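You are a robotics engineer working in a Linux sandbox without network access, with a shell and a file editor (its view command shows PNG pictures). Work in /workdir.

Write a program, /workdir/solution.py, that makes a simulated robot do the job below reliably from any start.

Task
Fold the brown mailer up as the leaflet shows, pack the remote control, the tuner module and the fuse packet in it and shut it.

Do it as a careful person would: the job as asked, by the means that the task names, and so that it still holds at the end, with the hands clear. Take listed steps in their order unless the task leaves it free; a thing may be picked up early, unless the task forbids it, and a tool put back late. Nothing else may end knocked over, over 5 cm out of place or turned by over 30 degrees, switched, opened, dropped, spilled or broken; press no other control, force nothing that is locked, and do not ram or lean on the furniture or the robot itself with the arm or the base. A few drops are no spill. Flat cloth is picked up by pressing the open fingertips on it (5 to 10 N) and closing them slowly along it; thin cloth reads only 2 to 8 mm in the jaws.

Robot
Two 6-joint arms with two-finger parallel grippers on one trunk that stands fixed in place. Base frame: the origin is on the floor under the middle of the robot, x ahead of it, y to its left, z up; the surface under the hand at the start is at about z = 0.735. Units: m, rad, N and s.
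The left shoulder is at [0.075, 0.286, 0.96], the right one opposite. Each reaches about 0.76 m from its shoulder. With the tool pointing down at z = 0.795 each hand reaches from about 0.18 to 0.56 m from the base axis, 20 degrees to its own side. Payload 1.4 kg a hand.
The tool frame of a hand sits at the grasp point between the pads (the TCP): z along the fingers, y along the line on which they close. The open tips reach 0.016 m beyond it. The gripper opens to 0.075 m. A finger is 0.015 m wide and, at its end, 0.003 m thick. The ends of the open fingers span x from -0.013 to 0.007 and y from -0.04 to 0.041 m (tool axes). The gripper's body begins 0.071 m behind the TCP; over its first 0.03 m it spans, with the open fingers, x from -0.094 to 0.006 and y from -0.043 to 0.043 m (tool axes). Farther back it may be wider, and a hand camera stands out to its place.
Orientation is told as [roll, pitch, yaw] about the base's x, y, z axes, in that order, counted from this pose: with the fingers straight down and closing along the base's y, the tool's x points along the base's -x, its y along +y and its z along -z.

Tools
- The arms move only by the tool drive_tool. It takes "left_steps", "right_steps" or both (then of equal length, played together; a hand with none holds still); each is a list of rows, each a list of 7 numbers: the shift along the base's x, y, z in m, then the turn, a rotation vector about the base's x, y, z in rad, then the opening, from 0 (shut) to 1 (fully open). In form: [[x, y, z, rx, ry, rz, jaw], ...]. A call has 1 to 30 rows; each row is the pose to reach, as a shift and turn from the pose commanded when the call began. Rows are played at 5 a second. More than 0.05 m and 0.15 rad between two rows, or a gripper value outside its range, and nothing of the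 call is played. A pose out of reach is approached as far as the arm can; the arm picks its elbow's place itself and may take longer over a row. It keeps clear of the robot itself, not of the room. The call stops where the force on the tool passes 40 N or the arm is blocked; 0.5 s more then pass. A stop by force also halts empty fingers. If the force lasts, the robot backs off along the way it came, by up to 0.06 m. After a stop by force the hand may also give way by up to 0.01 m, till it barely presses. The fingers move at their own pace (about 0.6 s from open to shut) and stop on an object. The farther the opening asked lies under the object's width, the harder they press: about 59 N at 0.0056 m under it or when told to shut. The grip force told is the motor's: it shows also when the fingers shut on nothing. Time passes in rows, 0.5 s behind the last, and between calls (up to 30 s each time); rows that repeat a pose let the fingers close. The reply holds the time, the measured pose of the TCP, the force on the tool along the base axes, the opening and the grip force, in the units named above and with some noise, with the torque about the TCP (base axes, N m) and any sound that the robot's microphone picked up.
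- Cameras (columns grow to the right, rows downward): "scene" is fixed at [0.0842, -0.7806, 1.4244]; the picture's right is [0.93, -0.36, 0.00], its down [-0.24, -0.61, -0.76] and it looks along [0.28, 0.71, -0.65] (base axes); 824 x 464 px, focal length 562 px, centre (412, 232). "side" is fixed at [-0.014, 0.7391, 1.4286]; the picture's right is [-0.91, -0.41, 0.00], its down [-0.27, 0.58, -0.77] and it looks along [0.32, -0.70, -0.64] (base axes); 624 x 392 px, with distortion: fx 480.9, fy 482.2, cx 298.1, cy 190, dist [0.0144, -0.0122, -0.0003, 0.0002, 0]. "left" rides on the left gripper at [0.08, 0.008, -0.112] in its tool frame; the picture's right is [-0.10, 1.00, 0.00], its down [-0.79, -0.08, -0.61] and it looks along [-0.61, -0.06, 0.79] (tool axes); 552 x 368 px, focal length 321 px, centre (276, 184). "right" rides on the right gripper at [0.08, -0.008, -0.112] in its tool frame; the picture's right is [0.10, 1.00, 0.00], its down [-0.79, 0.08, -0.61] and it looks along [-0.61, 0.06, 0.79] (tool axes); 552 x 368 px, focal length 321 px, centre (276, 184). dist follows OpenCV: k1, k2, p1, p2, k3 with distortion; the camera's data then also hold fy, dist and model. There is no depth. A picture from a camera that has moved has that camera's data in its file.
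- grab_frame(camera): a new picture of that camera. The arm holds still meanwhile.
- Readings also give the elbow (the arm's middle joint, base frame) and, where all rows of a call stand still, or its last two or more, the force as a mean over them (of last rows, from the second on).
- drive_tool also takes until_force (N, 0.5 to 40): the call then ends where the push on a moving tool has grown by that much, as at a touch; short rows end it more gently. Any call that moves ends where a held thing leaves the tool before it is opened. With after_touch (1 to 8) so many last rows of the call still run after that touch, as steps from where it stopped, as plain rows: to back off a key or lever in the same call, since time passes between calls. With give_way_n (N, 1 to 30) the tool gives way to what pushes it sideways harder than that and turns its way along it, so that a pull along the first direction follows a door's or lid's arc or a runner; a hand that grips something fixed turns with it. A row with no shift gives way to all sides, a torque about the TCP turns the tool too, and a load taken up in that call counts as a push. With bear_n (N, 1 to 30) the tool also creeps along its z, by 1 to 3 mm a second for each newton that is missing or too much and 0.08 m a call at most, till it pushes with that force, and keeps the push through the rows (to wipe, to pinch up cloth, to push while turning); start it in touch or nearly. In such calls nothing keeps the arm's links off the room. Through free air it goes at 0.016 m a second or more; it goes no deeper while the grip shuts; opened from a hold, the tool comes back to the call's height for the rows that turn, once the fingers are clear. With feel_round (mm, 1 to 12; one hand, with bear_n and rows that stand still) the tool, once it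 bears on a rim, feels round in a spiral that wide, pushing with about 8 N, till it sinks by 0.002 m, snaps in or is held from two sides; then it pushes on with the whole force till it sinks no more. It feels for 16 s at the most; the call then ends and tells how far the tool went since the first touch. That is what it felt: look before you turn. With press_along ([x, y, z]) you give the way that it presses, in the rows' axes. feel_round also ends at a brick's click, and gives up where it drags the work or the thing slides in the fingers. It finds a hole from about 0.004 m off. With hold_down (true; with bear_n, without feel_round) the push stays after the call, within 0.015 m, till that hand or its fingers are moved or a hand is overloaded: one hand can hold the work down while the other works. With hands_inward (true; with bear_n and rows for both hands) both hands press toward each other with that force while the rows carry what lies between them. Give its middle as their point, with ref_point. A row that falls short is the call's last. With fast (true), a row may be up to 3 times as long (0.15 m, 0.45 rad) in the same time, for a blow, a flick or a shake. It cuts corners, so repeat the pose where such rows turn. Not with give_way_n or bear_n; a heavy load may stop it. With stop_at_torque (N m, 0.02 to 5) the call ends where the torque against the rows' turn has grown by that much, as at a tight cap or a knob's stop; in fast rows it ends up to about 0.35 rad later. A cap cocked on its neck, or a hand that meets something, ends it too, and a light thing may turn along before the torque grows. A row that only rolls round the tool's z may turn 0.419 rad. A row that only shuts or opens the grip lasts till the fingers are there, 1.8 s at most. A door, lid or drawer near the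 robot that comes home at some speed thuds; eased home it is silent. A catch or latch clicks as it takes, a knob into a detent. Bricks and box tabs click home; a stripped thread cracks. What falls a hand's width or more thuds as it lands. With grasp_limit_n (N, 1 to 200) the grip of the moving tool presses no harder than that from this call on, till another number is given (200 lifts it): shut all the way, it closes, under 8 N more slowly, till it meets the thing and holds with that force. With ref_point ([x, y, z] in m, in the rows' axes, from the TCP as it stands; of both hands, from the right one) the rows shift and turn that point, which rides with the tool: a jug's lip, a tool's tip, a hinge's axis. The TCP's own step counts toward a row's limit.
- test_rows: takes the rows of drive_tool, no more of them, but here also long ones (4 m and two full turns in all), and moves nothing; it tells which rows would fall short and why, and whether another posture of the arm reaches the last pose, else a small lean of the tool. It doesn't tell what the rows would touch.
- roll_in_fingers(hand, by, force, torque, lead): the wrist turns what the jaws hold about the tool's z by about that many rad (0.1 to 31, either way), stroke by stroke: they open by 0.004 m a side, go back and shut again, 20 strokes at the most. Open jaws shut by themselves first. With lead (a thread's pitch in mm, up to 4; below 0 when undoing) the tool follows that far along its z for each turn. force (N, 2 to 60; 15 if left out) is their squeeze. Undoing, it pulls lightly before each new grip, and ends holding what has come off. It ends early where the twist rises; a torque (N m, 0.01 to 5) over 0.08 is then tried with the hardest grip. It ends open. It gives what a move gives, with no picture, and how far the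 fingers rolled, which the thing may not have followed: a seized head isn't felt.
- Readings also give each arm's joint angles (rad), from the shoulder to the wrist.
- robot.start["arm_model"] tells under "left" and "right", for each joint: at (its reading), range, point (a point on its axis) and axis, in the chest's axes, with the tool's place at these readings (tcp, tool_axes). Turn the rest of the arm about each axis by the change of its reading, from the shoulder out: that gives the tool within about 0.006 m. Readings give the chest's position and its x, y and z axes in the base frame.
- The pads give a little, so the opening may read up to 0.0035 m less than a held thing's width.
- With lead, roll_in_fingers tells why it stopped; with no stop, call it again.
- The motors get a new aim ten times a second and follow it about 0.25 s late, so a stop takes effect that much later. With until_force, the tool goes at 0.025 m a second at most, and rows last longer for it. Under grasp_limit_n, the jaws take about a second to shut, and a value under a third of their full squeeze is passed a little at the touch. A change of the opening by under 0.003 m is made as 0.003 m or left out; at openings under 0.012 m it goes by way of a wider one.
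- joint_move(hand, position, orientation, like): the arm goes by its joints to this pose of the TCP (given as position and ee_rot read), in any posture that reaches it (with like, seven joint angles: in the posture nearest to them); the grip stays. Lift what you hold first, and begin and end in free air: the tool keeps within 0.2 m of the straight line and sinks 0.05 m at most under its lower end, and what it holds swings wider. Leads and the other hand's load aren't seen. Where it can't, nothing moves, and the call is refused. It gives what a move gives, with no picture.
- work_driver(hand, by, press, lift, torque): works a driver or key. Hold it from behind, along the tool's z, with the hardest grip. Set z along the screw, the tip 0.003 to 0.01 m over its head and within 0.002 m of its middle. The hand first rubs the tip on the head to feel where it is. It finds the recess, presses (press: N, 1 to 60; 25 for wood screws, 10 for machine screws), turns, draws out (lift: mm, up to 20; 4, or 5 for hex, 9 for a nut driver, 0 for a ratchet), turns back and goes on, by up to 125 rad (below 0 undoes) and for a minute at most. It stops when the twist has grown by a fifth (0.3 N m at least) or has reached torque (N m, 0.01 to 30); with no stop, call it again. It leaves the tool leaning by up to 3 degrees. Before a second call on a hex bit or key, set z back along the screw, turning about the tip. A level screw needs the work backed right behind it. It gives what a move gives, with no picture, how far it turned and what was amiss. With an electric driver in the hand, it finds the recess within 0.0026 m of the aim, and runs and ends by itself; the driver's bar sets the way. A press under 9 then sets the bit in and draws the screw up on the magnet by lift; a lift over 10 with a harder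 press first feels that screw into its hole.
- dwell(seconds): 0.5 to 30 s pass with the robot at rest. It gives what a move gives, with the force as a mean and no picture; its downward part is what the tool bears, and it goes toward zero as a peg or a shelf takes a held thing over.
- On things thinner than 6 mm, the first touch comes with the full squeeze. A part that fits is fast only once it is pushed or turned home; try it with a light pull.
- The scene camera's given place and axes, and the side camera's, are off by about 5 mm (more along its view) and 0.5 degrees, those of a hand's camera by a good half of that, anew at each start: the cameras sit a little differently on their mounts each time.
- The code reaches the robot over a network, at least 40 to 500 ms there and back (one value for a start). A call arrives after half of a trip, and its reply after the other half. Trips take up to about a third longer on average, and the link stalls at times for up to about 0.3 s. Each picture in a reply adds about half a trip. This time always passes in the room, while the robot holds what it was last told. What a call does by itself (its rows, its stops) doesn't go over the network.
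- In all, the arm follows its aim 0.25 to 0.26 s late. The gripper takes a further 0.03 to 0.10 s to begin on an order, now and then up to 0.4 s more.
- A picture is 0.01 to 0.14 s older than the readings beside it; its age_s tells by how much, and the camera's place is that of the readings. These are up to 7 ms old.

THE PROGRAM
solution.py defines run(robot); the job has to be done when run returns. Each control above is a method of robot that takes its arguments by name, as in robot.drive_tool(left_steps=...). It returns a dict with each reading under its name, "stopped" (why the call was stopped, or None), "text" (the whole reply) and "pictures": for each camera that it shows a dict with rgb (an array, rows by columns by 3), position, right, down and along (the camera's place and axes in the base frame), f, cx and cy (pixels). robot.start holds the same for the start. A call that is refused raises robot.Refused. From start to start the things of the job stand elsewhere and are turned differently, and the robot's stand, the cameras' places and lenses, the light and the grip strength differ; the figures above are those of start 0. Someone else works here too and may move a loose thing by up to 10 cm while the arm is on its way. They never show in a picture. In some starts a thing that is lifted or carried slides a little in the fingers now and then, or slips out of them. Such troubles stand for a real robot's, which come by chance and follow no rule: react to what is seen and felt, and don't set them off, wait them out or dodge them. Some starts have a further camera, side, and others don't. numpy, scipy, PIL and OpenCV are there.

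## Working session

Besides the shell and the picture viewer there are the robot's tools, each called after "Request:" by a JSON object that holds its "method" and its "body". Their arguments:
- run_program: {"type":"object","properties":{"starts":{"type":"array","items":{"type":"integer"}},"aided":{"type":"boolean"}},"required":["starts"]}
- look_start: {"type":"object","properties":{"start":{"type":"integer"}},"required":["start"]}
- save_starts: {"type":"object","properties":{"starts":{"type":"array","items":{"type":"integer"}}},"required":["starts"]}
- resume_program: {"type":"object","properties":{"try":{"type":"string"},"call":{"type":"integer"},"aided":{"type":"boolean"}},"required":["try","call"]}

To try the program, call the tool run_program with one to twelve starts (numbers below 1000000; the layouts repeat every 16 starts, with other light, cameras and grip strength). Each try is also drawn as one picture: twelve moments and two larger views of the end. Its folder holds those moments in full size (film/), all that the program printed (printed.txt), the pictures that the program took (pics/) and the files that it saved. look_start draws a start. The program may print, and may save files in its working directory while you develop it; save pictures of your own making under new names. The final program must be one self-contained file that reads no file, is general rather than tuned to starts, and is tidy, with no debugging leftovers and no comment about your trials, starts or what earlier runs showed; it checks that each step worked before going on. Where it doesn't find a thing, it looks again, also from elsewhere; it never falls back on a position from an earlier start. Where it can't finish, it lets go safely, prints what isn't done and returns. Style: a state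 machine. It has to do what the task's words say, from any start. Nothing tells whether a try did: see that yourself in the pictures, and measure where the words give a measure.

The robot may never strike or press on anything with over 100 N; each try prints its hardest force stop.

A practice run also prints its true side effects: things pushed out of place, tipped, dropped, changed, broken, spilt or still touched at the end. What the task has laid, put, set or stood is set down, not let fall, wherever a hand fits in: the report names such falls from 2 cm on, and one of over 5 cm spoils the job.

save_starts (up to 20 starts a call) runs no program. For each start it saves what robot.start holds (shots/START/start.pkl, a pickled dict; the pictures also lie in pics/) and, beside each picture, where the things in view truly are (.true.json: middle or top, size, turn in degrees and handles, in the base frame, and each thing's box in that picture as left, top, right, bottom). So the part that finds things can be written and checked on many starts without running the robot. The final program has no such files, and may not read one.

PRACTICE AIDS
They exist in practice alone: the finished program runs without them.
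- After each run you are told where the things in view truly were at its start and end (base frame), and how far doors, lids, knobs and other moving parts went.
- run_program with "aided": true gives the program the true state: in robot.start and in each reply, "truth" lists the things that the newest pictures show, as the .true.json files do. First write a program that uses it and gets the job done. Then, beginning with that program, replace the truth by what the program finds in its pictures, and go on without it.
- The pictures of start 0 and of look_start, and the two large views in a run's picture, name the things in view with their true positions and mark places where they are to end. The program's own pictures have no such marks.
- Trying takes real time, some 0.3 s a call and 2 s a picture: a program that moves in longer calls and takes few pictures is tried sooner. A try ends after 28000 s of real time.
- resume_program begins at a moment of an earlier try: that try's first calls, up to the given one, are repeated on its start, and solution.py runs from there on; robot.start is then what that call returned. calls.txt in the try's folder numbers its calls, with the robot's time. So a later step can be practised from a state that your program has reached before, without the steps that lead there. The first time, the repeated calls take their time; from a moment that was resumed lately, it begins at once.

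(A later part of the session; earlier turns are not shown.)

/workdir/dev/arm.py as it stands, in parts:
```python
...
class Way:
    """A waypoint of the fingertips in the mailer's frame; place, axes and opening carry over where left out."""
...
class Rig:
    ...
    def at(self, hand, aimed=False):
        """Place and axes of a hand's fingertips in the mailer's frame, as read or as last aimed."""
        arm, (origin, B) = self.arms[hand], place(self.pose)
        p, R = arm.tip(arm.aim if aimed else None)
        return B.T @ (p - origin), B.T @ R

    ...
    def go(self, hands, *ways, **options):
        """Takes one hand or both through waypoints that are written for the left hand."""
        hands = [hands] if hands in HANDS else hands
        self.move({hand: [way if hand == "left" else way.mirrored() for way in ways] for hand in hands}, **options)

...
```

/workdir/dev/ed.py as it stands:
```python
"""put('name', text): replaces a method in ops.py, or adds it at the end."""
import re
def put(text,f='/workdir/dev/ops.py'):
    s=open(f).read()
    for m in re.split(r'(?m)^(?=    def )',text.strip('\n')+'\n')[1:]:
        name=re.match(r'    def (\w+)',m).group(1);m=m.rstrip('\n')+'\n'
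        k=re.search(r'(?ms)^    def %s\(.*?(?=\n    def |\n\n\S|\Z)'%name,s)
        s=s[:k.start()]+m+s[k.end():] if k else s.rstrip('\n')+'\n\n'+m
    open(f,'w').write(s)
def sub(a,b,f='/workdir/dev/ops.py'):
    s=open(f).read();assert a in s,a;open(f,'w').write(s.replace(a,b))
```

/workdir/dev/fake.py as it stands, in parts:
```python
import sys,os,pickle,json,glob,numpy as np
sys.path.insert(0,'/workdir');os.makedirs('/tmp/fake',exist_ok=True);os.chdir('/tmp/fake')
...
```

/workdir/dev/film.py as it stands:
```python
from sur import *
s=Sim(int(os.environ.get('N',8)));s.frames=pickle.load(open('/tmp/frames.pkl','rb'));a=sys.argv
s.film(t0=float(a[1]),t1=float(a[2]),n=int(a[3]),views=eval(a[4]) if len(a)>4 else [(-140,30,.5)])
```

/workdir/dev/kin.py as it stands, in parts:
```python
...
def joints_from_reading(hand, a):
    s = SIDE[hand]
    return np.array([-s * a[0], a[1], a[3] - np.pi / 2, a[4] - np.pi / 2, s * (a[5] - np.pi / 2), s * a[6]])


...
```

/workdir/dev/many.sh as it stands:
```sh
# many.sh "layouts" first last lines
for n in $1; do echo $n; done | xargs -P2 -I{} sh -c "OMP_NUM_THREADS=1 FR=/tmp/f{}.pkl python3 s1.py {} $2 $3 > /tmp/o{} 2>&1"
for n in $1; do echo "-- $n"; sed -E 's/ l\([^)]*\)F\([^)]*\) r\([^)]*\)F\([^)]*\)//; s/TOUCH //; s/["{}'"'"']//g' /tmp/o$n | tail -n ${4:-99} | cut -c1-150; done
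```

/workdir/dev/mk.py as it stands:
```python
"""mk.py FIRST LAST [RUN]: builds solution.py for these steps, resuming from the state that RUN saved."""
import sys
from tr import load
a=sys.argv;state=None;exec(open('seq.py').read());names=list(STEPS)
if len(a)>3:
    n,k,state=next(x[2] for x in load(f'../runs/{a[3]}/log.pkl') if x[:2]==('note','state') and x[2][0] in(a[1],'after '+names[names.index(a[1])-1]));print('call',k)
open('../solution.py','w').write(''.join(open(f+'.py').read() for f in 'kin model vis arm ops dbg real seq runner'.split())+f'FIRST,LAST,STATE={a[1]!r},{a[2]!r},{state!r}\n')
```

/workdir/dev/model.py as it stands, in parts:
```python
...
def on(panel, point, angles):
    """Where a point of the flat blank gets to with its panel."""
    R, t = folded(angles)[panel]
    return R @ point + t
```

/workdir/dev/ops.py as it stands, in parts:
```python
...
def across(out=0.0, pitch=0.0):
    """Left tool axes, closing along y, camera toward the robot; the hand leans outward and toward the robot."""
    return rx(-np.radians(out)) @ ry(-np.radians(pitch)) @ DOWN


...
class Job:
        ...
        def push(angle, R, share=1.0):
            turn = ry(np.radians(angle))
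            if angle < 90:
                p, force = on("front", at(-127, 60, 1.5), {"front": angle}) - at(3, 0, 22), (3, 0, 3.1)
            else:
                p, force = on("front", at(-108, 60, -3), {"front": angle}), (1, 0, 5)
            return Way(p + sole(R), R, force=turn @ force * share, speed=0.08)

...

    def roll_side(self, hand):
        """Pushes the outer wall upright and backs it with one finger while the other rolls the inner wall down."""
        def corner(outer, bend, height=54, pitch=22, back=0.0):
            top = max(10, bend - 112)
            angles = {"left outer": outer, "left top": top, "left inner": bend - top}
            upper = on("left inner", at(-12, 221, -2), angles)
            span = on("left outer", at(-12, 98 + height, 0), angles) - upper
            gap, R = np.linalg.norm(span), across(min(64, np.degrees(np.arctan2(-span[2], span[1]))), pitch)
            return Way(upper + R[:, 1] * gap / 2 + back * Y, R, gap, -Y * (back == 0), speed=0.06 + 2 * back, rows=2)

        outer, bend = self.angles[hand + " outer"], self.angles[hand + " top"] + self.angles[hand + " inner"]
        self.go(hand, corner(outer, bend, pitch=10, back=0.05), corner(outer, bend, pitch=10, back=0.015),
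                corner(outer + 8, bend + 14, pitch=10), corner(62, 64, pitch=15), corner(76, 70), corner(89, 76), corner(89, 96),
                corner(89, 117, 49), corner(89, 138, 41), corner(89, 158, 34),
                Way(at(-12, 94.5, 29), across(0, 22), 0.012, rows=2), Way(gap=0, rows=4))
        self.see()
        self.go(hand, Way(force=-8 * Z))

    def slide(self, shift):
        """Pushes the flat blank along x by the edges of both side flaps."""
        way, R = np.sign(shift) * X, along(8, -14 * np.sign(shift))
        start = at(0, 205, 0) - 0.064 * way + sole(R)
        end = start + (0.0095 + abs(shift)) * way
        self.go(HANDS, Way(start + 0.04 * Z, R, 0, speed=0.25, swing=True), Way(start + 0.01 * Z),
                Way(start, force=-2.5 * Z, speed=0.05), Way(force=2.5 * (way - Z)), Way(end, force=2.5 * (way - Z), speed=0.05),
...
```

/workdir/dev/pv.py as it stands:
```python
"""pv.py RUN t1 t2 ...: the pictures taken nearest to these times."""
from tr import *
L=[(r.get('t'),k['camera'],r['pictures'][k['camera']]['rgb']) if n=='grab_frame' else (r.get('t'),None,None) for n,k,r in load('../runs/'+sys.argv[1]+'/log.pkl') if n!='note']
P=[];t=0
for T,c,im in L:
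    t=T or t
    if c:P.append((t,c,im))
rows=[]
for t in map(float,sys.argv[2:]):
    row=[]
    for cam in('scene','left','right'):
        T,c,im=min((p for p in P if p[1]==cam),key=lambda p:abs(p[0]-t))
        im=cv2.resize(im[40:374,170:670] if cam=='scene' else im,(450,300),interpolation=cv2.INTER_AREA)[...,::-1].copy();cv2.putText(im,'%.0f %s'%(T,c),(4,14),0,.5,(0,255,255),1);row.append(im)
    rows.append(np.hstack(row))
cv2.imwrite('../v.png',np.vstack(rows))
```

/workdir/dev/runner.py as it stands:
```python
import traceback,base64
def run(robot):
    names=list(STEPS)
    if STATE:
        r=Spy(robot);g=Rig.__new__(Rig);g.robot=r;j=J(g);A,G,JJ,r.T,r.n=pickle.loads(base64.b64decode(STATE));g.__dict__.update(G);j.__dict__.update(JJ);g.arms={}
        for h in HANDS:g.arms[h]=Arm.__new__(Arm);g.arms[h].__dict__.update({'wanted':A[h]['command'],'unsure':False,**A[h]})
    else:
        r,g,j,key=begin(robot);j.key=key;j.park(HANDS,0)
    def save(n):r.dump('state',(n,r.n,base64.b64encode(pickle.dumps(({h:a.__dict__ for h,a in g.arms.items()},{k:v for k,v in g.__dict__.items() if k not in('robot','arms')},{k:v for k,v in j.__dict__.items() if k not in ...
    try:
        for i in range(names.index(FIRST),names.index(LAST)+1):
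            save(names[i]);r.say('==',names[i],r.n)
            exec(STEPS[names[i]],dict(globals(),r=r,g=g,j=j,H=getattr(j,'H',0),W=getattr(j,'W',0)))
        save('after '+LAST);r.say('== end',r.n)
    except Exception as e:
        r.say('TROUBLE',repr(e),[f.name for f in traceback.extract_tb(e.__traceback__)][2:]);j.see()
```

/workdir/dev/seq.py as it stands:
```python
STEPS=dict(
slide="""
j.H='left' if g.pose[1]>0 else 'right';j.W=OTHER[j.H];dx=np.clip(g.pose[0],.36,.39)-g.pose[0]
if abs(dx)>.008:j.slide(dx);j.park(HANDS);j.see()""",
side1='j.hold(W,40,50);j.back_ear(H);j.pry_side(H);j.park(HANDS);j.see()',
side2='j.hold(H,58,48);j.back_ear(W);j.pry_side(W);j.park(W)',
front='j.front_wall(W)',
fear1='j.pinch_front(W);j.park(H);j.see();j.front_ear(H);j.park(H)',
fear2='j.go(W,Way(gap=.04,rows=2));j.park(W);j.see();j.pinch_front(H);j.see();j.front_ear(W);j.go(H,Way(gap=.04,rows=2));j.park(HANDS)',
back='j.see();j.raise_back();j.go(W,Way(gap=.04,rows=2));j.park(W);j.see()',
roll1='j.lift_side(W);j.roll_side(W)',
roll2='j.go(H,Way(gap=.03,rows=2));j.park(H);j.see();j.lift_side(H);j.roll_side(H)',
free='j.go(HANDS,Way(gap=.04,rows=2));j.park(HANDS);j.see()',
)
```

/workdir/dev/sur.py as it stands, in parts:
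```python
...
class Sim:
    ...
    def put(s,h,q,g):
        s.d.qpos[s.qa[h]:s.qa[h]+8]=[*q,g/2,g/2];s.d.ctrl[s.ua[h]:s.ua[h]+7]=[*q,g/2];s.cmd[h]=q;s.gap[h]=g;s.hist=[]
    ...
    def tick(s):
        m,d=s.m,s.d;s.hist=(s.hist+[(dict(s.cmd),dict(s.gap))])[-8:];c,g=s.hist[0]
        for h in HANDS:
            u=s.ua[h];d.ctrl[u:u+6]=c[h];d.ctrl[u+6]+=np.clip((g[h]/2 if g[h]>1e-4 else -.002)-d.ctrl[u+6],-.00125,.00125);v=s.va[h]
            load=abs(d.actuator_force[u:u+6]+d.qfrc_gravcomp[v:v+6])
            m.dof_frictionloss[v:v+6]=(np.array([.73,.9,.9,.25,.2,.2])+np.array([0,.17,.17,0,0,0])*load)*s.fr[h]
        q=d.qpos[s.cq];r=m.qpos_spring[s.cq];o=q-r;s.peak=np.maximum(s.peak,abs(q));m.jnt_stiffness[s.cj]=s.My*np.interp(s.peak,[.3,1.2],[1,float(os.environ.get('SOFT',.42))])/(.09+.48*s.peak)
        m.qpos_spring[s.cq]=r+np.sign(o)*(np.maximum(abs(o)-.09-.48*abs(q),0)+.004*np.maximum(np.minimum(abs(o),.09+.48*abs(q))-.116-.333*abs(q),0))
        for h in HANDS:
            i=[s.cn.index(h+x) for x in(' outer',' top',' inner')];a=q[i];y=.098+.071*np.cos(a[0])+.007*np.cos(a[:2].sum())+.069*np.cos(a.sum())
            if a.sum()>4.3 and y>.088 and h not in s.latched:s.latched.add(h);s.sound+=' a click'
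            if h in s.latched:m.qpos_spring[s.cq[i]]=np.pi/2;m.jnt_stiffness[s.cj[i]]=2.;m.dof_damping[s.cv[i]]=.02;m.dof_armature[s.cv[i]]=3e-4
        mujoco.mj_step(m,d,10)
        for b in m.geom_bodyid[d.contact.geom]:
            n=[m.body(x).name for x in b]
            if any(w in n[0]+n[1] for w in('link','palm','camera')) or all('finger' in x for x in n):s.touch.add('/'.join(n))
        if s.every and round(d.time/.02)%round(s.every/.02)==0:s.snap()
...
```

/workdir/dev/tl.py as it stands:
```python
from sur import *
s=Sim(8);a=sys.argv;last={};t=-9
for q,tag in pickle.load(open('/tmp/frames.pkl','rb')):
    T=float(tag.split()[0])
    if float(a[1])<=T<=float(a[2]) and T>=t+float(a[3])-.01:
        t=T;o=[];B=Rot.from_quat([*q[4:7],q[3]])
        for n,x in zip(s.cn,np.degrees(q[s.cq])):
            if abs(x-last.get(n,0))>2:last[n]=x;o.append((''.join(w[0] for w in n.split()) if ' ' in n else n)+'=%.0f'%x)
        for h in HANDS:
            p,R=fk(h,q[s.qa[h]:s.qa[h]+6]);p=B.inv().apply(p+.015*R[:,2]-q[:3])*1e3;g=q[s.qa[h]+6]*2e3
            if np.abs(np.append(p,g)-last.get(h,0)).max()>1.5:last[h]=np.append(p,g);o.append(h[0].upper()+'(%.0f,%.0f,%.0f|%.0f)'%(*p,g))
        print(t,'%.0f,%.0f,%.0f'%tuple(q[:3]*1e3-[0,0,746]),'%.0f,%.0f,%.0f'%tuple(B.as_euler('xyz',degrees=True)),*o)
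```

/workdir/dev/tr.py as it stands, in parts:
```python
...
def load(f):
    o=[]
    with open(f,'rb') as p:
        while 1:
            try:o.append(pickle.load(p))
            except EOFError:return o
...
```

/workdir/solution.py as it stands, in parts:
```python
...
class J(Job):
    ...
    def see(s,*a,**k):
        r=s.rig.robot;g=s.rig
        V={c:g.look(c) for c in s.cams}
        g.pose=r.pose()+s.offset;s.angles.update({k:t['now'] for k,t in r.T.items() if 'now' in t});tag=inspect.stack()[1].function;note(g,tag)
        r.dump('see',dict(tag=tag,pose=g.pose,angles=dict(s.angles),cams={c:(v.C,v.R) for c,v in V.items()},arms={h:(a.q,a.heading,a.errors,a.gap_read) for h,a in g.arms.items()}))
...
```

```bash
cd /workdir/dev; python3 - <<'E'
from ed import *
sub("    try:\n        for i","    exec(PRE)\n    try:\n        for i",'/workdir/dev/runner.py')
sub("{state!r}\\n')","{state!r}\\nPRE={os.environ.get(\"PRE\",\"\")!r}\\n')",'/workdir/dev/mk.py')
sub("import sys","import sys,os",'/workdir/dev/mk.py')
E
PRE="g.chunk=10;r.verbose=1" python3 mk.py roll1 free 013_start8; tail -c 100 ../solution.py
```

```text
call 121
tkWhlas0BAABHv7mZmZmZmZpqzgEAAF2UKEdAVoAAAAAAAEcAAAAAAAAAAGV1dUt5dJQu'
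PRE='g.chunk=10;r.verbose=1'
```

Request:
{"method": "resume_program", "body": {"try": "013_start8", "call": 121, "aided": true}}

```text
start 8: the program ran to its end; ended at 274 s after 45 calls; force stops 0; side effects: none; picture: runs/014_start8/film.png
truly, at the start (base frame, m): brown mailer middle [0.36, 0.005, 0.747], turned -90.0 degrees; remote control middle [0.419, 0.387, 0.754], turned -159.0 degrees; brown mailer inside top [0.364, 0.005, 0.749], turned -90.0 degrees; tuner module middle [0.575, -0.282, 0.754], turned 179.0 degrees; fuse packet middle [0.358, -0.346, 0.754], turned -142.0 degrees; brown mailer left front ear middle [0.269, 0.124, 0.747], turned to -0.0 degrees (shut 90.0, open 0.0); brown mailer right front ear middle [0.271, -0.116, 0.747], turned to -0.0 degrees (shut 90.0, open 0.0); brown mailer right wall top middle [0.362, -0.168, 0.747], turned to -0.0 degrees (shut 90.0, open 0.0); brown mailer right outer wall middle [0.361, -0.129, 0.747], turned to 0.0 degrees (shut 90.0, open 0.0); brown mailer right inner wall middle [0.362, -0.206, 0.747], turned to -0.0 degrees (shut 90.0, open 0.0); brown mailer front wall middle [0.269, 0.004, 0.747], turned to 0.0 degrees (shut 90.0, open 0.0); brown mailer left outer wall middle [0.359, 0.139, 0.747], turned to 0.0 degrees (shut 90.0, open 0.0); brown mailer left wall top middle [0.359, 0.178, 0.747], turned to -0.0 degrees (shut 90.0, open 0.0); brown mailer left inner wall middle [0.359, 0.216, 0.747], turned to -0.0 degrees (shut 90.0, open 0.0); brown mailer right back ear middle [0.452, -0.115, 0.747], turned to 0.0 degrees (shut 90.0, open 0.0); brown mailer left back ear middle [0.45, 0.125, 0.747], turned to 0.0 degrees (shut 90.0, open 0.0)
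truly, at the end (base frame, m): brown mailer middle [0.343, 0.0, 0.747], turned -86.0 degrees; remote control middle [0.419, 0.387, 0.754], turned -159.0 degrees; brown mailer inside top [0.347, 0.0, 0.749], turned -86.0 degrees; tuner module middle [0.576, -0.282, 0.754], turned 179.0 degrees; fuse packet middle [0.358, -0.346, 0.754], turned -142.0 degrees; brown mailer right wall top middle [0.352, -0.143, 0.807], turned to 28.8 degrees (shut 90.0, open 0.0); brown mailer left wall top middle [0.334, 0.144, 0.805], turned to 27.9 degrees (shut 90.0, open 0.0); brown mailer right inner wall middle [0.35, -0.112, 0.825], turned to 74.1 degrees (shut 90.0, open 0.0); brown mailer left inner wall middle [0.336, 0.115, 0.827], turned to 70.5 degrees (shut 90.0, open 0.0); brown mailer right outer wall middle [0.351, -0.12, 0.775], turned to 51.5 degrees (shut 90.0, open 0.0); brown mailer left outer wall middle [0.336, 0.121, 0.775], turned to 50.1 degrees (shut 90.0, open 0.0); brown mailer right back ear middle [0.414, -0.092, 0.789], turned to 85.6 degrees (shut 90.0, open 0.0); brown mailer left back ear middle [0.401, 0.101, 0.789], turned to 85.7 degrees (shut 90.0, open 0.0); brown mailer right front ear middle [0.309, -0.098, 0.787], turned to 88.7 degrees (shut 90.0, open 0.0); brown mailer left lid wing middle [0.485, 0.123, 0.833], turned to 0.1 degrees (shut 90.0, open 0.0); brown mailer right lid wing middle [0.499, -0.104, 0.833], turned to 0.1 degrees (shut 90.0, open 0.0)
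truly, parts that move: brown mailer left front ear turns from 90 (shut) to 0 (open) degrees: -0 at the start, -3 to 172 on the way, 88.7 at the end; brown mailer right front ear turns from 90 (shut) to 0 (open) degrees: -0 at the start, -3 to 172 on the way, 88.7 at the end; brown mailer right wall top turns from 90 (shut) to 0 (open) degrees: -0 at the start, -0 to 56.6 on the way, 28.8 at the end; brown mailer right outer wall turns from 90 (shut) to 0 (open) degrees: 0 at the start, -0.5 to 90.4 on the way, 51.5 at the end; brown mailer right inner wall turns from 90 (shut) to 0 (open) degrees: -0 at the start, -0 to 124.1 on the way, 74.1 at the end; brown mailer front wall turns from 90 (shut) to 0 (open) degrees: 0 at the start, 0 to 136.3 on the way, 80 at the end; brown mailer left outer wall turns from 90 (shut) to 0 (open) degrees: 0 at the start, 0 to 92.1 on the way, 50.1 at the end; brown mailer left wall top turns from 90 (shut) to 0 (open) degrees: -0 at the start, -0 to 56.7 on the way, 27.9 at the end
```

```bash
cd /workdir/dev; cat ../runs/014_start8/log.txt | cut -c1-160; python3 pv.py 014_start8 235 268 274
```

```text
208 == roll1 121
210     lfe=73 rfe=100 rt=4 ri=23 front=75 lt=4 li=23 rbe=70 lbe=68 back=86 l(2,-3,4)2 r(-1,1,2)40
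214     rt=7 ro=19 l(2,0,5)2 r(2,-0,-3)2
217     rfe=93 rt=2 ro=78 ri=11 l(3,-1,4)2 r(-3,-3,-0)2
219     ro=36 ri=18 l(3,-1,4)2 r(0,1,-0)40
221      l(2,-0,4)2 r(-2,0,0)40
221 lift_side l(-7,-0,-7)F(2,-0,4) r(-2,-0,-2)F(-2,0,0) (399,3,0) 2 
224     rt=5 ro=40 ri=22 l(2,-1,4)2 r(2,-2,-1)68
227     rt=10 ro=86 ri=34 rbe=89 l(2,-1,2)2 r(1,-1,-0)63
229     rt=17 ro=90 ri=100 l(1,-1,6)2 r(-2,-2,3)42
233     rfe=90 rt=33 ri=120 l(2,-1,4)2 r(-5,-2,14)20
233 roll_side l(-7,0,-8)F(2,-1,4) r(5,8,21)F(-5,-2,14) (398,4,0) 2 
234     rt=37 l(4,-1,3)2 r(-5,-2,21)18
234 == roll2 137
236      l(1,-1,-2)30 r(-4,-3,20)18
238     back=78 l(-3,0,0)30 r(-3,-3,20)18
239      l(-2,0,1)30 r(-5,-4,20)17
239 <module> l(-1,1,-1)F(-2,0,1) r(5,6,21)F(-5,-4,20) (399,4,0) 3 rt=40
243      l(-1,-1,1)39 r(-4,-2,20)17
246     lo=17 l(1,-2,-3)2 r(-4,-4,21)17
249     lfe=87 rt=42 lo=80 lt=2 li=9 l(-2,2,-3)2 r(-4,-3,20)16
252     lo=37 li=18 l(0,-0,1)40 r(-4,-1,19)16
253      l(-2,-1,-1)40 r(-4,-3,20)15
253 lift_side l(-2,1,-2)F(-2,-1,-1) r(5,4,20)F(-4,-3,20) (400,5,0) 2 rt=46 ri=124
257     rt=51 front=77 l(2,1,-1)69 r(-2,-2,18)9
259     lo=82 lt=10 li=34 lbe=88 l(2,1,-0)63 r(-3,-2,18)9
262     lfe=100 rt=55 lo=92 lt=21 li=83 lbe=102 l(-2,3,2)46 r(-3,-2,18)8
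266     lfe=90 lt=56 li=123 lbe=90 l(-3,2,7)8 r(-3,-2,19)8
266      l(-2,1,7)8 r(-2,-1,19)8
266 roll_side l(6,-3,11)F(-2,1,7) r(5,3,18)F(-2,-1,19) (400,5,0) 2 
268     front=80 l(-1,1,11)8 r(-2,-2,17)8
268 == free 160
269     rt=47 ri=120 lt=46 li=117 l(-1,-0,-0)40 r(-1,0,0)40
272     rt=29 ro=52 ri=74 lo=50 lt=28 li=70 rbe=86 lbe=86 l(-1,-1,-1)40 r(-2,-1,-1)40
273      l(0,0,-2)40 r(-2,1,-1)40
273 <module> l(-2,2,-4)F(0,0,-2) r(-2,-0,-4)F(-2,1,-1) (343,0,0) 4 
273 == end 166
```

View /workdir/v.png

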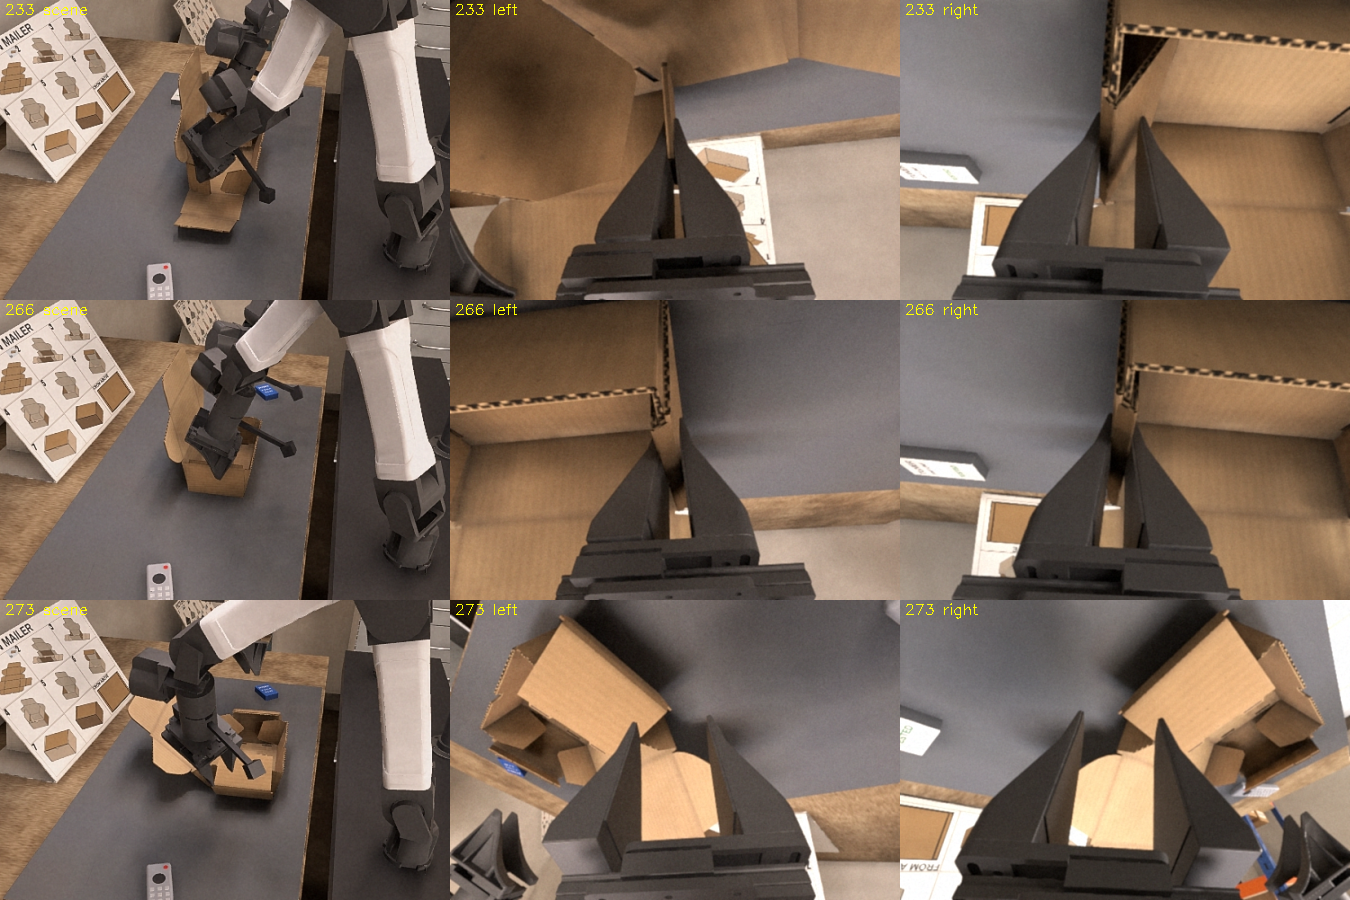

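```bash
cd /workdir/dev; python3 - <<'E'
from ed import *
put('''
    def roll_side(self, hand):
        """Pushes the outer wall upright and backs it with one finger while the other rolls the inner wall down."""
        def corner(outer, top, inner, reach=45, height=54, pitch=22, back=0.0, down=0.0, rows=2):
            angles = {"left outer": outer, "left top": top, "left inner": inner}
            upper = on("left inner", at(-12, 176 + reach, -2), angles)
            span = on("left outer", at(-12, 98 + height, 0), angles) - upper
            gap, R = np.linalg.norm(span), across(min(64, np.degrees(np.arctan2(-span[2], span[1]))), pitch)
            return Way(upper + R[:, 1] * gap / 2 + back * Y, R, gap, -(1 + down / 8) * Y * (back == 0) - down * Z,
                       speed=0.06 + 2 * back, rows=rows)

        outer, top, inner = (self.angles[f"{hand} {name}"] for name in ("outer", "top", "inner"))
        self.go(hand, corner(outer, top, inner, pitch=10, back=0.05), corner(outer, top, inner, pitch=10, back=0.015),
                corner(outer + 8, 10, inner + 7, pitch=10), corner(62, 10, 54, pitch=15), corner(76, 10, 60), corner(89, 10, 66),
                corner(89, 15, 80, 35), corner(89, 25, 85, 12, 52), corner(89, 80, 30, 7, 48, down=18, rows=4),
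                corner(89, 80, 30, 7, 48, down=18, rows=3))
        self.see()
        self.go(hand, corner(89, 70, 50, 15, 48, down=3), corner(89, 70, 68, 35, 41, down=2), corner(89, 80, 78, 48, 30, down=2),
                Way(at(-8, 91.5, 18), across(4, 22), 0.018, force=-2 * Z, rows=2), Way(force=-2 * Z, rows=2))
        self.see()
        self.go(hand, Way(at(-8, 94.5, 18), across(0, 22), 0, force=-4 * Z, rows=4))
        self.see()
        self.go(hand, Way(force=-8 * Z))
''')
sub("if a.sum()>4.3 and y>.088","if a.sum()>4.3 and y>.088 and a[1]>1.3",'/workdir/dev/sur.py')
E
sh many.sh "8" roll1 free 14; PRE="g.chunk=12;r.verbose=1" python3 mk.py roll1 roll2 013_start8
```

```text
-- 8
178 lift_side (381,2,0) 1 ro=39 ri=11
187 roll_side (379,3,-0) 1 ro=90 rt=3 ri=119
191 roll_side (379,3,-0) 1 rfe=90 rt=47 ri=123
193 roll_side (379,3,-0) 1 rt=52 ri=126
199 <module> (379,3,-0) 1 lbe=91
210 lift_side (379,3,-0) 1 lo=39 li=12
219 roll_side (379,3,-0) 1 lo=90 lt=3 li=119 rt=55
223 roll_side (379,3,-0) 1 front=66 lfe=90 lt=47 li=123
225 roll_side (379,3,-0) 1 lt=53
231 !  left palm/left front ear, right palm/right front ear, front/right palm
231 <module> (384,6,142) 1 front=57 back=76 lt=33 li=115 rt=37 ri=113
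call 121
```

```bash
cd /workdir/dev; python3 - <<'E'
from ed import *
put('''
    def roll_side(self, hand):
        """Pushes the outer wall upright and backs it with one finger while the other rolls the inner wall down."""
        def corner(outer, top, inner, height=54, pitch=22, x=-12, back=0.0, down=0.0):
            angles = {"left outer": outer, "left top": top, "left inner": inner}
            upper = on("left inner", at(x, 223, -2), angles)
            span = on("left outer", at(x, 98 + height, 0), angles) - upper
            gap, R = np.linalg.norm(span), across(min(64, np.degrees(np.arctan2(-span[2], span[1]))), pitch)
            return Way(upper + R[:, 1] * gap / 2 + back * Y, R, gap, -Y * (back == 0) - down * Z, speed=0.06 + 2 * back, rows=2)

        outer, top, inner = (self.angles[f"{hand} {name}"] for name in ("outer", "top", "inner"))
        self.go(hand, corner(outer, top, inner, pitch=10, back=0.05), corner(outer, top, inner, pitch=10, back=0.015),
                corner(outer + 8, 10, inner + 7, pitch=10), corner(62, 10, 54, pitch=15), corner(76, 10, 60),
                corner(89, 10, 66, down=2), corner(89, 15, 81, down=3), corner(89, 17, 100, 49, down=3),
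                corner(89, 20, 120, 39, 28, -4, down=4), corner(89, 36, 120, 29, 36, 10, down=5),
                Way(at(24, 88, 20), across(2, 44), 0.022, -Y - 6 * Z, rows=2),
                Way(at(28, 92.5, 15), across(0, 47), 0.014, -Y - 8 * Z, rows=2))
        self.see()
        self.go(hand, Way(force=-Y - 24 * Z, rows=3))
        self.see()
        self.go(hand, Way(gap=0, force=-Y - 24 * Z, rows=3))
        self.see()
        self.go(hand, Way(gap=0.016, force=-Y - 24 * Z, rows=3))
        self.go(hand, Way(gap=0, force=-Y - 24 * Z, rows=3))
        self.go(hand, Way(force=-8 * Z))
''')
E
sh many.sh "8" roll1 free 24; PRE="g.chunk=15;r.verbose=1" python3 mk.py roll1 free 013_start8
```

```text
-- 8
191 !  right-body: (-8, 1), right palm/right front ear
191 roll_side (381,2,-0) 2 rt=50
192 !  right-body: (-8, 1), right palm/right front ear
194 !  right-body: (-8, 1), right palm/right front ear
196 !  right-body: (8, 1), right palm/right front ear
197 !  right palm/right front ear
200 !  right palm/right front ear
200 <module> (382,3,-0) 2 lbe=91 rt=53
207 !  right palm/right front ear
211 !  right palm/right front ear
211 lift_side (382,4,-0) 2 lo=39 li=12
218 !  right palm/right front ear
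221 !  left top/left palm, right palm/right front ear
221 roll_side (383,4,-0) 3 lfe=90 lo=89 lt=55 li=121
222 !  left top/left palm, left palm/left front ear, right palm/right front ear, left-body: (-9, 3)
222 roll_side (383,4,-0) 3 
224 !  left top/left palm, left palm/left front ear, left-body: (-9, 1), right palm/right front ear
224 roll_side (383,4,-0) 3 
226 !  left top/left palm, left palm/left front ear, left-body: (-9, 1), right palm/right front ear
227 !  left top/left palm, left palm/left front ear, left-body: (-9, 1), right palm/right front ear
229 !  left top/left palm, left palm/left front ear, left-body: (6, 1), right palm/right front ear
230 !  left top/left palm, left palm/left front ear, right palm/right front ear
234 !  left top/left palm, left palm/left front ear, right palm/right front ear
234 <module> (388,11,149) 8 front=61 back=78 lt=47 li=107 rt=39 ri=111
call 121
```

```bash
cd /workdir/dev; cp /tmp/f8.pkl /tmp/frames.pkl; python3 tl.py 183 197 1;  python3 film.py 186 191 4 "[(-90,10,.22,[0,-.09,.06]),(-175,20,.22,[0,-.09,.06])]"
```

```text
183.0 381,2,0 -0,0,1 front=69 back=89 lfe=93 lbe=69 li=33 rfe=93 rbe=91 ro=90 rt=4 ri=72 L(37,103,35|3) R(-14,-84,71|61)
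184.0 381,2,-0 0,-0,1 ri=104 R(-15,-80,61|52)
185.0 381,2,-0 -0,0,1 rfe=96 ro=88 ri=115 R(-16,-80,55|48)
186.0 381,2,-0 0,0,1 rfe=99 ro=90 rt=1 ri=122 R(-15,-78,53|45)
187.0 381,2,-0 0,-0,1 rfe=90 rt=46 ri=126 R(-6,-91,8|18)
188.0 381,2,-0 0,-0,2
189.0 381,2,-0 0,-0,2 rt=49 R(-6,-92,8|15)
190.0 381,2,-0 0,-0,2
191.0 381,2,-0 0,-0,2 R(-6,-93,8|14)
192.0 381,2,-0 0,-0,2 R(-5,-92,9|16)
193.0 381,2,-0 0,-0,2 R(-5,-93,9|14)
194.0 381,2,-0 0,-0,2 rt=51
195.0 381,2,-0 0,-0,2 R(-5,-94,9|12)
196.0 381,2,-0 0,-0,2
197.0 381,3,-0 0,-0,2 lbe=83 L(34,105,34|30)
```

View /workdir/v.png

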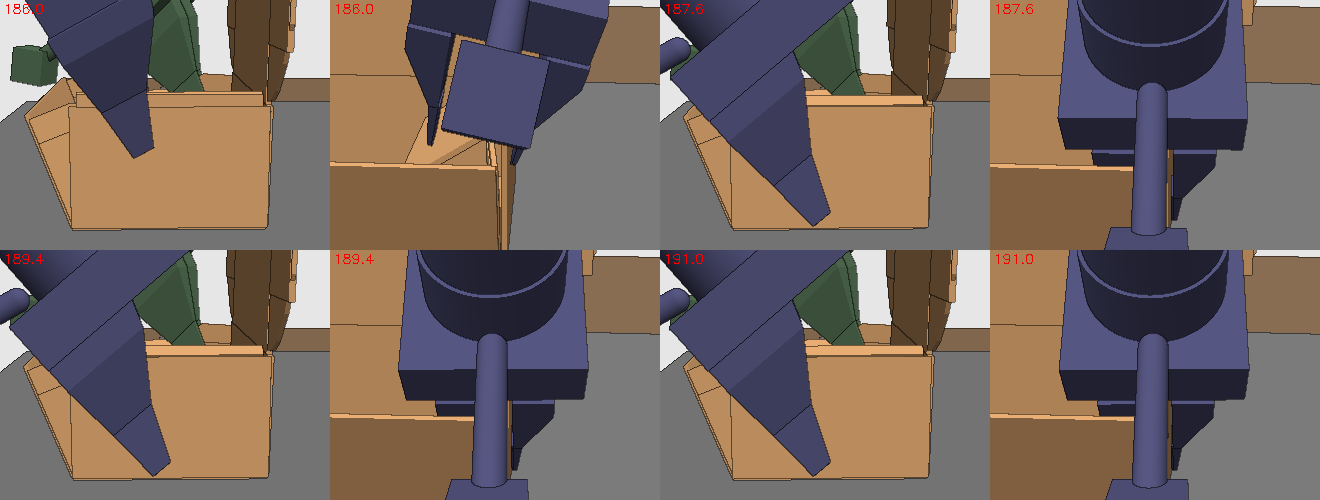

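```bash
cd /workdir/dev; python3 - <<'E'
from ed import *
put('''
    def roll_side(self, hand):
        """Pushes the outer wall upright and backs it with one finger while the other rolls the inner wall down."""
        def corner(outer, top, inner, pitch=40, back=0.0, push=(0, 0)):
            angles = {"left outer": outer, "left top": top, "left inner": inner}
            upper = on("left inner", at(24, 227, -1), angles)
            span = on("left outer", at(24, 122, 0), angles) - upper
            gap, R = min(0.07, np.linalg.norm(span)), across(min(56, np.degrees(np.arctan2(-span[2], span[1]))), pitch)
            return Way(upper + R[:, 1] * gap / 2 + back * Y, R, gap, (0, -push[0], -push[1]), speed=0.06 + 2 * back, rows=2)

        def press(force, gap, rows=3):
            R = across(0, 44)
            palm = R @ at(6, 0, -86)
            return Way(at(26, 99 - gap / 2 if gap else 94.5, 16), R, gap / 1000, (0, -2, -force), np.cross(palm, -force * Z), rows=rows)

        outer, top, inner = (self.angles[f"{hand} {name}"] for name in ("outer", "top", "inner"))
        self.go(hand, corner(outer, top, inner, 25, 0.05), corner(outer, top, inner, 30, 0.015),
                corner(outer + 8, 8, inner + 7, 35, push=(1, 0)), corner(65, 10, 34, push=(1, 0)), corner(89, 10, 36, push=(2, 1)),
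                corner(89, 12, 62, push=(2, 3)), corner(89, 15, 85, push=(2, 3)), corner(89, 17, 105, push=(2, 3)),
                corner(89, 22, 120, push=(2, 3)), corner(89, 40, 120, push=(2, 3)), corner(89, 54, 120, push=(2, 3)))
        self.see()
        self.go(hand, press(6, 15), press(22, 15))
        self.see()
        self.go(hand, press(22, 0))
        self.see()
        self.go(hand, press(22, 15))
        self.go(hand, press(22, 0))
        self.go(hand, press(8, 0))
''')
E
sh many.sh "8" roll1 free 24; cp /tmp/f8.pkl /tmp/frames.pkl; python3 tl.py 179 190 .6
```

```text
-- 8
190 !  right top/right palm
190 roll_side (380,4,-0) 1 
192 !  right top/right palm
193 !  right top/right palm
195 !  right top/right palm
196 !  right top/right palm
200 !  right top/right palm
200 <module> (380,4,-0) 1 lbe=91 rt=54
206 !  right top/right palm
210 !  right top/right palm
210 lift_side (380,4,-0) 1 lo=39 li=12
217 !  right top/right palm
219 !  right top/right palm
219 roll_side (380,4,-0) 2 front=66 lfe=90 lo=90 lt=47 li=126
221 !  right top/right palm, left top/left palm
221 roll_side (380,4,-0) 2 lt=55 li=120
223 !  right top/right palm, left top/left palm
223 roll_side (380,4,-0) 1 li=123
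224 !  right top/right palm, left top/left palm
226 !  right top/right palm, left top/left palm
228 !  right top/right palm, left top/left palm
229 !  right top/right palm, left top/left palm
233 !  right top/right palm, left top/left palm
233 <module> (380,-7,44) 3 front=71 back=50 lfe=93 lo=52 lt=29 li=74 rfe=93 ro=53 rt=31 ri=76
179.0 381,2,0 -0,0,1 front=69 back=89 lfe=93 lbe=69 li=33 rfe=93 rbe=91 ro=39 ri=11 L(37,103,35|3) R(11,-259,71|70)
179.6 381,2,0 -0,0,1 R(21,-224,56|70)
180.2 381,2,0 -0,0,1 ro=50 ri=15 R(20,-193,71|70)
180.8 381,2,0 -0,0,1 ro=64 ri=21 R(20,-161,82|70)
181.4 381,2,0 -0,0,1 ro=79 R(20,-130,89|70)
182.0 381,2,0 -0,0,1 ro=90 rt=2 ri=32 R(20,-100,86|70)
182.6 381,2,-0 -0,-0,1 ri=56 R(21,-84,78|70)
183.2 381,3,-0 0,-0,2 ri=87 R(25,-81,57|70)
183.8 381,3,-0 0,0,2 ri=122 R(21,-80,38|56)
184.4 381,3,-0 0,0,2 rt=9 ri=127 R(21,-80,33|48)
185.0 381,3,-0 0,0,1 rfe=91 rt=15 ri=129 R(21,-83,31|41)
185.6 380,4,-0 0,0,1 rt=38 R(21,-90,25|21)
186.2 380,4,-0 0,0,1 rt=44 R(21,-92,24|16)
186.8 380,4,-0 0,0,1 ri=126
187.4 380,4,-0 0,0,1 rt=49 ri=122 R(22,-92,20|16)
188.0 380,4,-0 0,-0,1
188.6 380,4,-0 0,-0,1
189.2 380,4,-0 0,-0,1 rt=52
189.8 380,4,-0 0,-0,1 R(22,-93,20|14)
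```

```bash
cd /workdir/dev; PRE="g.chunk=15;r.verbose=1" python3 mk.py roll1 roll2 013_start8
```

```text
call 121
```

Request:
{"method": "resume_program", "body": {"try": "013_start8", "call": 121, "aided": true}}

```text
start 8: the program ran to its end; ended at 279 s after 52 calls; force stops 0; side effects: pk mailer right side is still touched; pk mailer right inner is still touched; pk mailer left inner is still touched; pk mailer left dust is still touched; picture: runs/015_start8/film.png
truly, at the start (base frame, m): brown mailer middle [0.36, 0.005, 0.747], turned -90.0 degrees; remote control middle [0.419, 0.387, 0.754], turned -159.0 degrees; brown mailer inside top [0.364, 0.005, 0.749], turned -90.0 degrees; tuner module middle [0.575, -0.282, 0.754], turned 179.0 degrees; fuse packet middle [0.358, -0.346, 0.754], turned -142.0 degrees; brown mailer left front ear middle [0.269, 0.124, 0.747], turned to -0.0 degrees (shut 90.0, open 0.0); brown mailer right front ear middle [0.271, -0.116, 0.747], turned to -0.0 degrees (shut 90.0, open 0.0); brown mailer right wall top middle [0.362, -0.168, 0.747], turned to -0.0 degrees (shut 90.0, open 0.0); brown mailer right outer wall middle [0.361, -0.129, 0.747], turned to 0.0 degrees (shut 90.0, open 0.0); brown mailer right inner wall middle [0.362, -0.206, 0.747], turned to -0.0 degrees (shut 90.0, open 0.0); brown mailer front wall middle [0.269, 0.004, 0.747], turned to 0.0 degrees (shut 90.0, open 0.0); brown mailer left outer wall middle [0.359, 0.139, 0.747], turned to 0.0 degrees (shut 90.0, open 0.0); brown mailer left wall top middle [0.359, 0.178, 0.747], turned to -0.0 degrees (shut 90.0, open 0.0); brown mailer left inner wall middle [0.359, 0.216, 0.747], turned to -0.0 degrees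 (shut 90.0, open 0.0); brown mailer right back ear middle [0.452, -0.115, 0.747], turned to 0.0 degrees (shut 90.0, open 0.0); brown mailer left back ear middle [0.45, 0.125, 0.747], turned to 0.0 degrees (shut 90.0, open 0.0)
truly, at the end (base frame, m): brown mailer middle [0.416, -0.023, 0.747], turned -91.0 degrees; remote control middle [0.419, 0.387, 0.754], turned -159.0 degrees; brown mailer inside top [0.42, -0.023, 0.749], turned -91.0 degrees; tuner module middle [0.575, -0.282, 0.754], turned 179.0 degrees; fuse packet middle [0.358, -0.346, 0.754], turned -142.0 degrees; brown mailer right outer wall middle [0.415, -0.121, 0.783], turned to 90.4 degrees (shut 90.0, open 0.0); brown mailer right inner wall middle [0.415, -0.115, 0.787], turned to 120.0 degrees (shut 90.0, open 0.0); brown mailer right back ear middle [0.449, -0.118, 0.783], turned to 89.9 degrees (shut 90.0, open 0.0); brown mailer right wall top middle [0.415, -0.118, 0.82], turned to 59.6 degrees (shut 90.0, open 0.0); brown mailer left inner wall middle [0.418, 0.143, 0.784], turned to 79.2 degrees (shut 90.0, open 0.0); brown mailer right front ear middle [0.378, -0.118, 0.785], turned to 90.0 degrees (shut 90.0, open 0.0); brown mailer left wall top middle [0.418, 0.149, 0.749], turned to 27.1 degrees (shut 90.0, open 0.0); brown mailer left outer wall middle [0.417, 0.111, 0.747], turned to -0.1 degrees (shut 90.0, open 0.0); brown mailer left back ear middle [0.451, 0.073, 0.783], turned to 87.1 degrees (shut 90.0, open 0.0); brown mailer left front ear middle [0.38, 0.074, 0.785], turned to 84.7 degrees (shut 90.0, open 0.0); brown mailer back wall middle [0.475, -0.024, 0.783], turned to 85.8 degrees (shut 90.0, open 0.0)
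truly, parts that move: brown mailer left front ear turns from 90 (shut) to 0 (open) degrees: -0 at the start, -0 to 84.7 on the way, 84.7 at the end; brown mailer right front ear turns from 90 (shut) to 0 (open) degrees: -0 at the start, -0 to 92.7 on the way, 90 at the end; brown mailer right wall top turns from 90 (shut) to 0 (open) degrees: -0 at the start, -0 to 59.6 on the way, 59.6 at the end; brown mailer right outer wall turns from 90 (shut) to 0 (open) degrees: 0 at the start, 0 to 90.4 on the way, 90.4 at the end; brown mailer right inner wall turns from 90 (shut) to 0 (open) degrees: -0 at the start, -0 to 124.5 on the way, 120 at the end; brown mailer front wall turns from 90 (shut) to 0 (open) degrees: 0 at the start, 0 to 80 on the way, 80 at the end; brown mailer left outer wall turns from 90 (shut) to 0 (open) degrees: 0 at the start, -10.2 to 21.6 on the way, -0.1 at the end; brown mailer left wall top turns from 90 (shut) to 0 (open) degrees: -0 at the start, -0 to 37.7 on the way, 27.1 at the end
```

```bash
cd /workdir/dev; cat ../runs/015_start8/log.txt | cut -c1-160
```

```text
208 == roll1 121
212     lfe=73 rfe=100 rt=5 ri=23 front=75 lt=4 li=23 rbe=70 lbe=68 back=86 l(3,-2,5)2 r(-0,-1,1)20
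216     rfe=93 rt=2 ro=78 ri=11 l(2,-1,3)2 r(-3,-4,-1)2
220     ri=19 l(2,-1,5)2 r(-2,0,-0)40
220 lift_side l(-7,-1,-7)F(2,-1,5) r(-3,-0,-1)F(-2,0,-0) (398,2,0) 2 front=72
224     rt=7 ro=66 ri=29 rbe=88 l(3,-2,5)2 r(2,-1,-2)70
228     rfe=89 rt=16 ro=90 ri=119 l(1,-0,8)2 r(1,-0,0)48
230     rt=40 ri=122 l(2,-2,4)2 r(-6,-1,10)22
230 roll_side l(-8,-0,-8)F(2,-2,4) r(-7,6,3)F(-6,-1,10) (397,3,0) 2 rt=45
233     rt=51 ri=120 l(3,-1,4)2 r(-12,-5,30)17
233 roll_side l(-6,0,-6)F(3,-1,4) r(-4,5,10)F(-12,-5,30) (397,3,0) 2 rt=48
235     rt=55 ri=124 l(0,1,2)2 r(-3,-0,3)8
235 roll_side l(-6,0,-6)F(0,1,2) r(-5,4,8)F(-3,-0,3) (397,4,0) 2 
238     rt=49 ri=119 l(-0,1,0)2 r(-2,-1,3)18
239     rt=55 ri=124 l(1,-0,0)2 r(-2,-0,5)8
241      l(1,2,2)2 r(-3,-3,-2)8
241 == roll2 144
242     lfe=84 lbe=109 l(-1,2,-1)30 r(-0,-1,-2)8
245      l(-2,-0,-1)30 r(-1,-1,-1)8
245 <module> l(29,-24,25)F(-2,-0,-1) r(36,24,41)F(-1,-1,-1) (441,28,37) 2 
250     lo=-10 lt=1 li=13 l(-0,0,2)20 r(-1,-2,-1)8
254     lbe=87 l(-2,4,0)0 r(-1,-2,-2)8
258     front=80 li=17 l(-3,-1,-2)40 r(-2,-0,-1)8
258 lift_side l(32,-21,25)F(-3,-1,-2) r(38,23,42)F(-2,-0,-1) (446,26,40) 1 
262     lo=15 lt=7 li=20 l(3,6,-2)70 r(0,-5,0)8
266     rt=58 ri=121 lt=22 li=59 lw=-6 l(2,7,1)48 r(-1,-8,1)8
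268     lo=22 l(0,2,2)14 r(0,-1,-0)8
268 ! stopped in row 6 (left hand): the held thing left the tool; the commanded pose is now the measured one
269     lo=16 lt=25 li=65 l(1,5,4)14 r(3,-6,8)8
269 roll_side l(27,12,20)F(1,5,4) r(11,-21,10)F(3,-6,8) (426,-21,2) -4 
272     lo=-0 lt=38 li=80 l(6,9,14)15 r(1,-9,9)8
272 roll_side l(22,55,2)F(6,9,14) r(8,-23,8)F(1,-9,9) (420,-22,0) -3 
274     lt=25 l(11,12,15)3 r(2,-9,9)8
274 roll_side l(25,63,2)F(11,12,15) r(8,-23,8)F(2,-9,9) (418,-23,0) -2 
276     lt=29 li=87 l(10,11,9)15 r(-1,-11,12)8
278     lt=17 li=90 l(11,11,14)3 r(0,-11,10)8
279     lt=27 li=79 l(7,12,5)3 r(0,-10,11)8
279 == end 173
```

```bash
cd /workdir/dev; python3 - <<'E'
from tr import *
np.set_printoptions(precision=3)
for n,k,r in load('../runs/015_start8/log.pkl'):
    if n=='drive_tool' and 227<r['t']<246:
        print(r['t'],list(k),np.array(k.get('right_steps',[[0]]))[-1],r['right_position'],r['right_ee_rot'],r['right_contact_force'],r['right_moment'],joints_from_reading('right',r['right_joint angles']));print([l[:250] for l in r['text'].split('\n') if not l.startswith(('t:','left_','right_','chest'))])
E
python3 pv.py 015_start8 230 233 235 245
```

```text
228.3 ['right_steps'] [-0.023  0.057 -0.067 -0.61   0.019  0.094  0.643] [0.4154, -0.0878, 0.7765] [0.499, -0.506, -0.267] [0.6, -0.2, 0.2] [0.09, -0.03, -0.05] [ 0.443  0.501  0.714 -1.906  0.087 -0.609]
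["right joints allow a turn about the tool's z of: [1.396, -2.793]"]
230.1 ['right_steps'] [-0.003 -0.006 -0.017 -0.382 -0.01   0.069  0.2  ] [0.4138, -0.0939, 0.7772] [0.052, -0.585, 0.016] [-5.5, -1.2, 10.4] [-0.24, 0.08, -0.25] [ 0.581  0.515  0.557 -1.606 -0.253 -0.48 ]
["right joints allow a turn about the tool's z of: [1.571, -2.618]"]
232.8 ['right_steps'] [-0.057 -0.037 -0.057 -0.176  0.116  0.031  0.2  ] [0.4147, -0.1006, 0.7664] [-0.077, -0.686, 0.085] [-12.1, -5.0, 30.5] [0.54, -0.26, -0.14] [ 0.628  0.546  0.614 -1.737 -0.403 -0.45 ]
["right joints allow a turn about the tool's z of: [1.571, -2.618]"]
235.3 ['right_steps'] [ 0.004  0.001  0.006  0.046  0.005 -0.007  0.   ] [0.418, -0.1, 0.7701] [-0.043, -0.694, 0.042] [-2.8, -0.1, 2.6] [-0.18, -0.2, 0.03] [ 0.621  0.538  0.614 -1.74  -0.398 -0.473]
["right joints allow a turn about the tool's z of: [1.571, -2.618]"]
237.9 ['right_steps'] [-0.004  0.001 -0.004 -0.045  0.01  -0.03   0.2  ] [0.4175, -0.0951, 0.7728] [-0.03, -0.689, 0.016] [-1.5, -1.1, 2.6] [0.11, -0.04, 0.14] [ 0.632  0.536  0.595 -1.707 -0.403 -0.506]
["right joints allow a turn about the tool's z of: [1.571, -2.618]"]
239.3 ['right_steps'] [ 0.004 -0.001  0.004  0.044 -0.011  0.03   0.   ] [0.4182, -0.0994, 0.7714] [-0.044, -0.684, 0.04] [-1.8, -0.3, 4.7] [-0.04, -0.12, 0.02] [ 0.62   0.536  0.6   -1.714 -0.392 -0.478]
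["right joints allow a turn about the tool's z of: [1.571, -2.618]"]
240.8 ['right_steps'] [ 0.049  0.03   0.04   0.108 -0.184 -0.007  0.   ] [0.4309, -0.0966, 0.7781] [-0.04, -0.717, 0.056] [-2.7, -2.6, -1.8] [-0.21, 0.13, 0.11] [ 0.609  0.538  0.581 -1.742 -0.389 -0.443]
["right joints allow a turn about the tool's z of: [1.571, -2.618]"]
242.0 ['left_steps'] [0] [0.4561, -0.0793, 0.7967] [0.065, -0.822, -0.024] [-0.4, -1.3, -1.7] [-0.15, 0.0, -0.07] [ 0.609  0.538  0.555 -1.838 -0.391 -0.452]
["left joints allow a turn about the tool's z of: [2.269, -1.92]"]
245.3 ['left_steps'] [0] [0.4585, -0.0771, 0.7988] [0.084, -0.831, -0.045] [-1.0, -1.3, -0.6] [-0.11, 0.05, -0.04] [ 0.609  0.538  0.553 -1.849 -0.391 -0.459]
["left joints allow a turn about the tool's z of: [1.745, -2.443]"]
```

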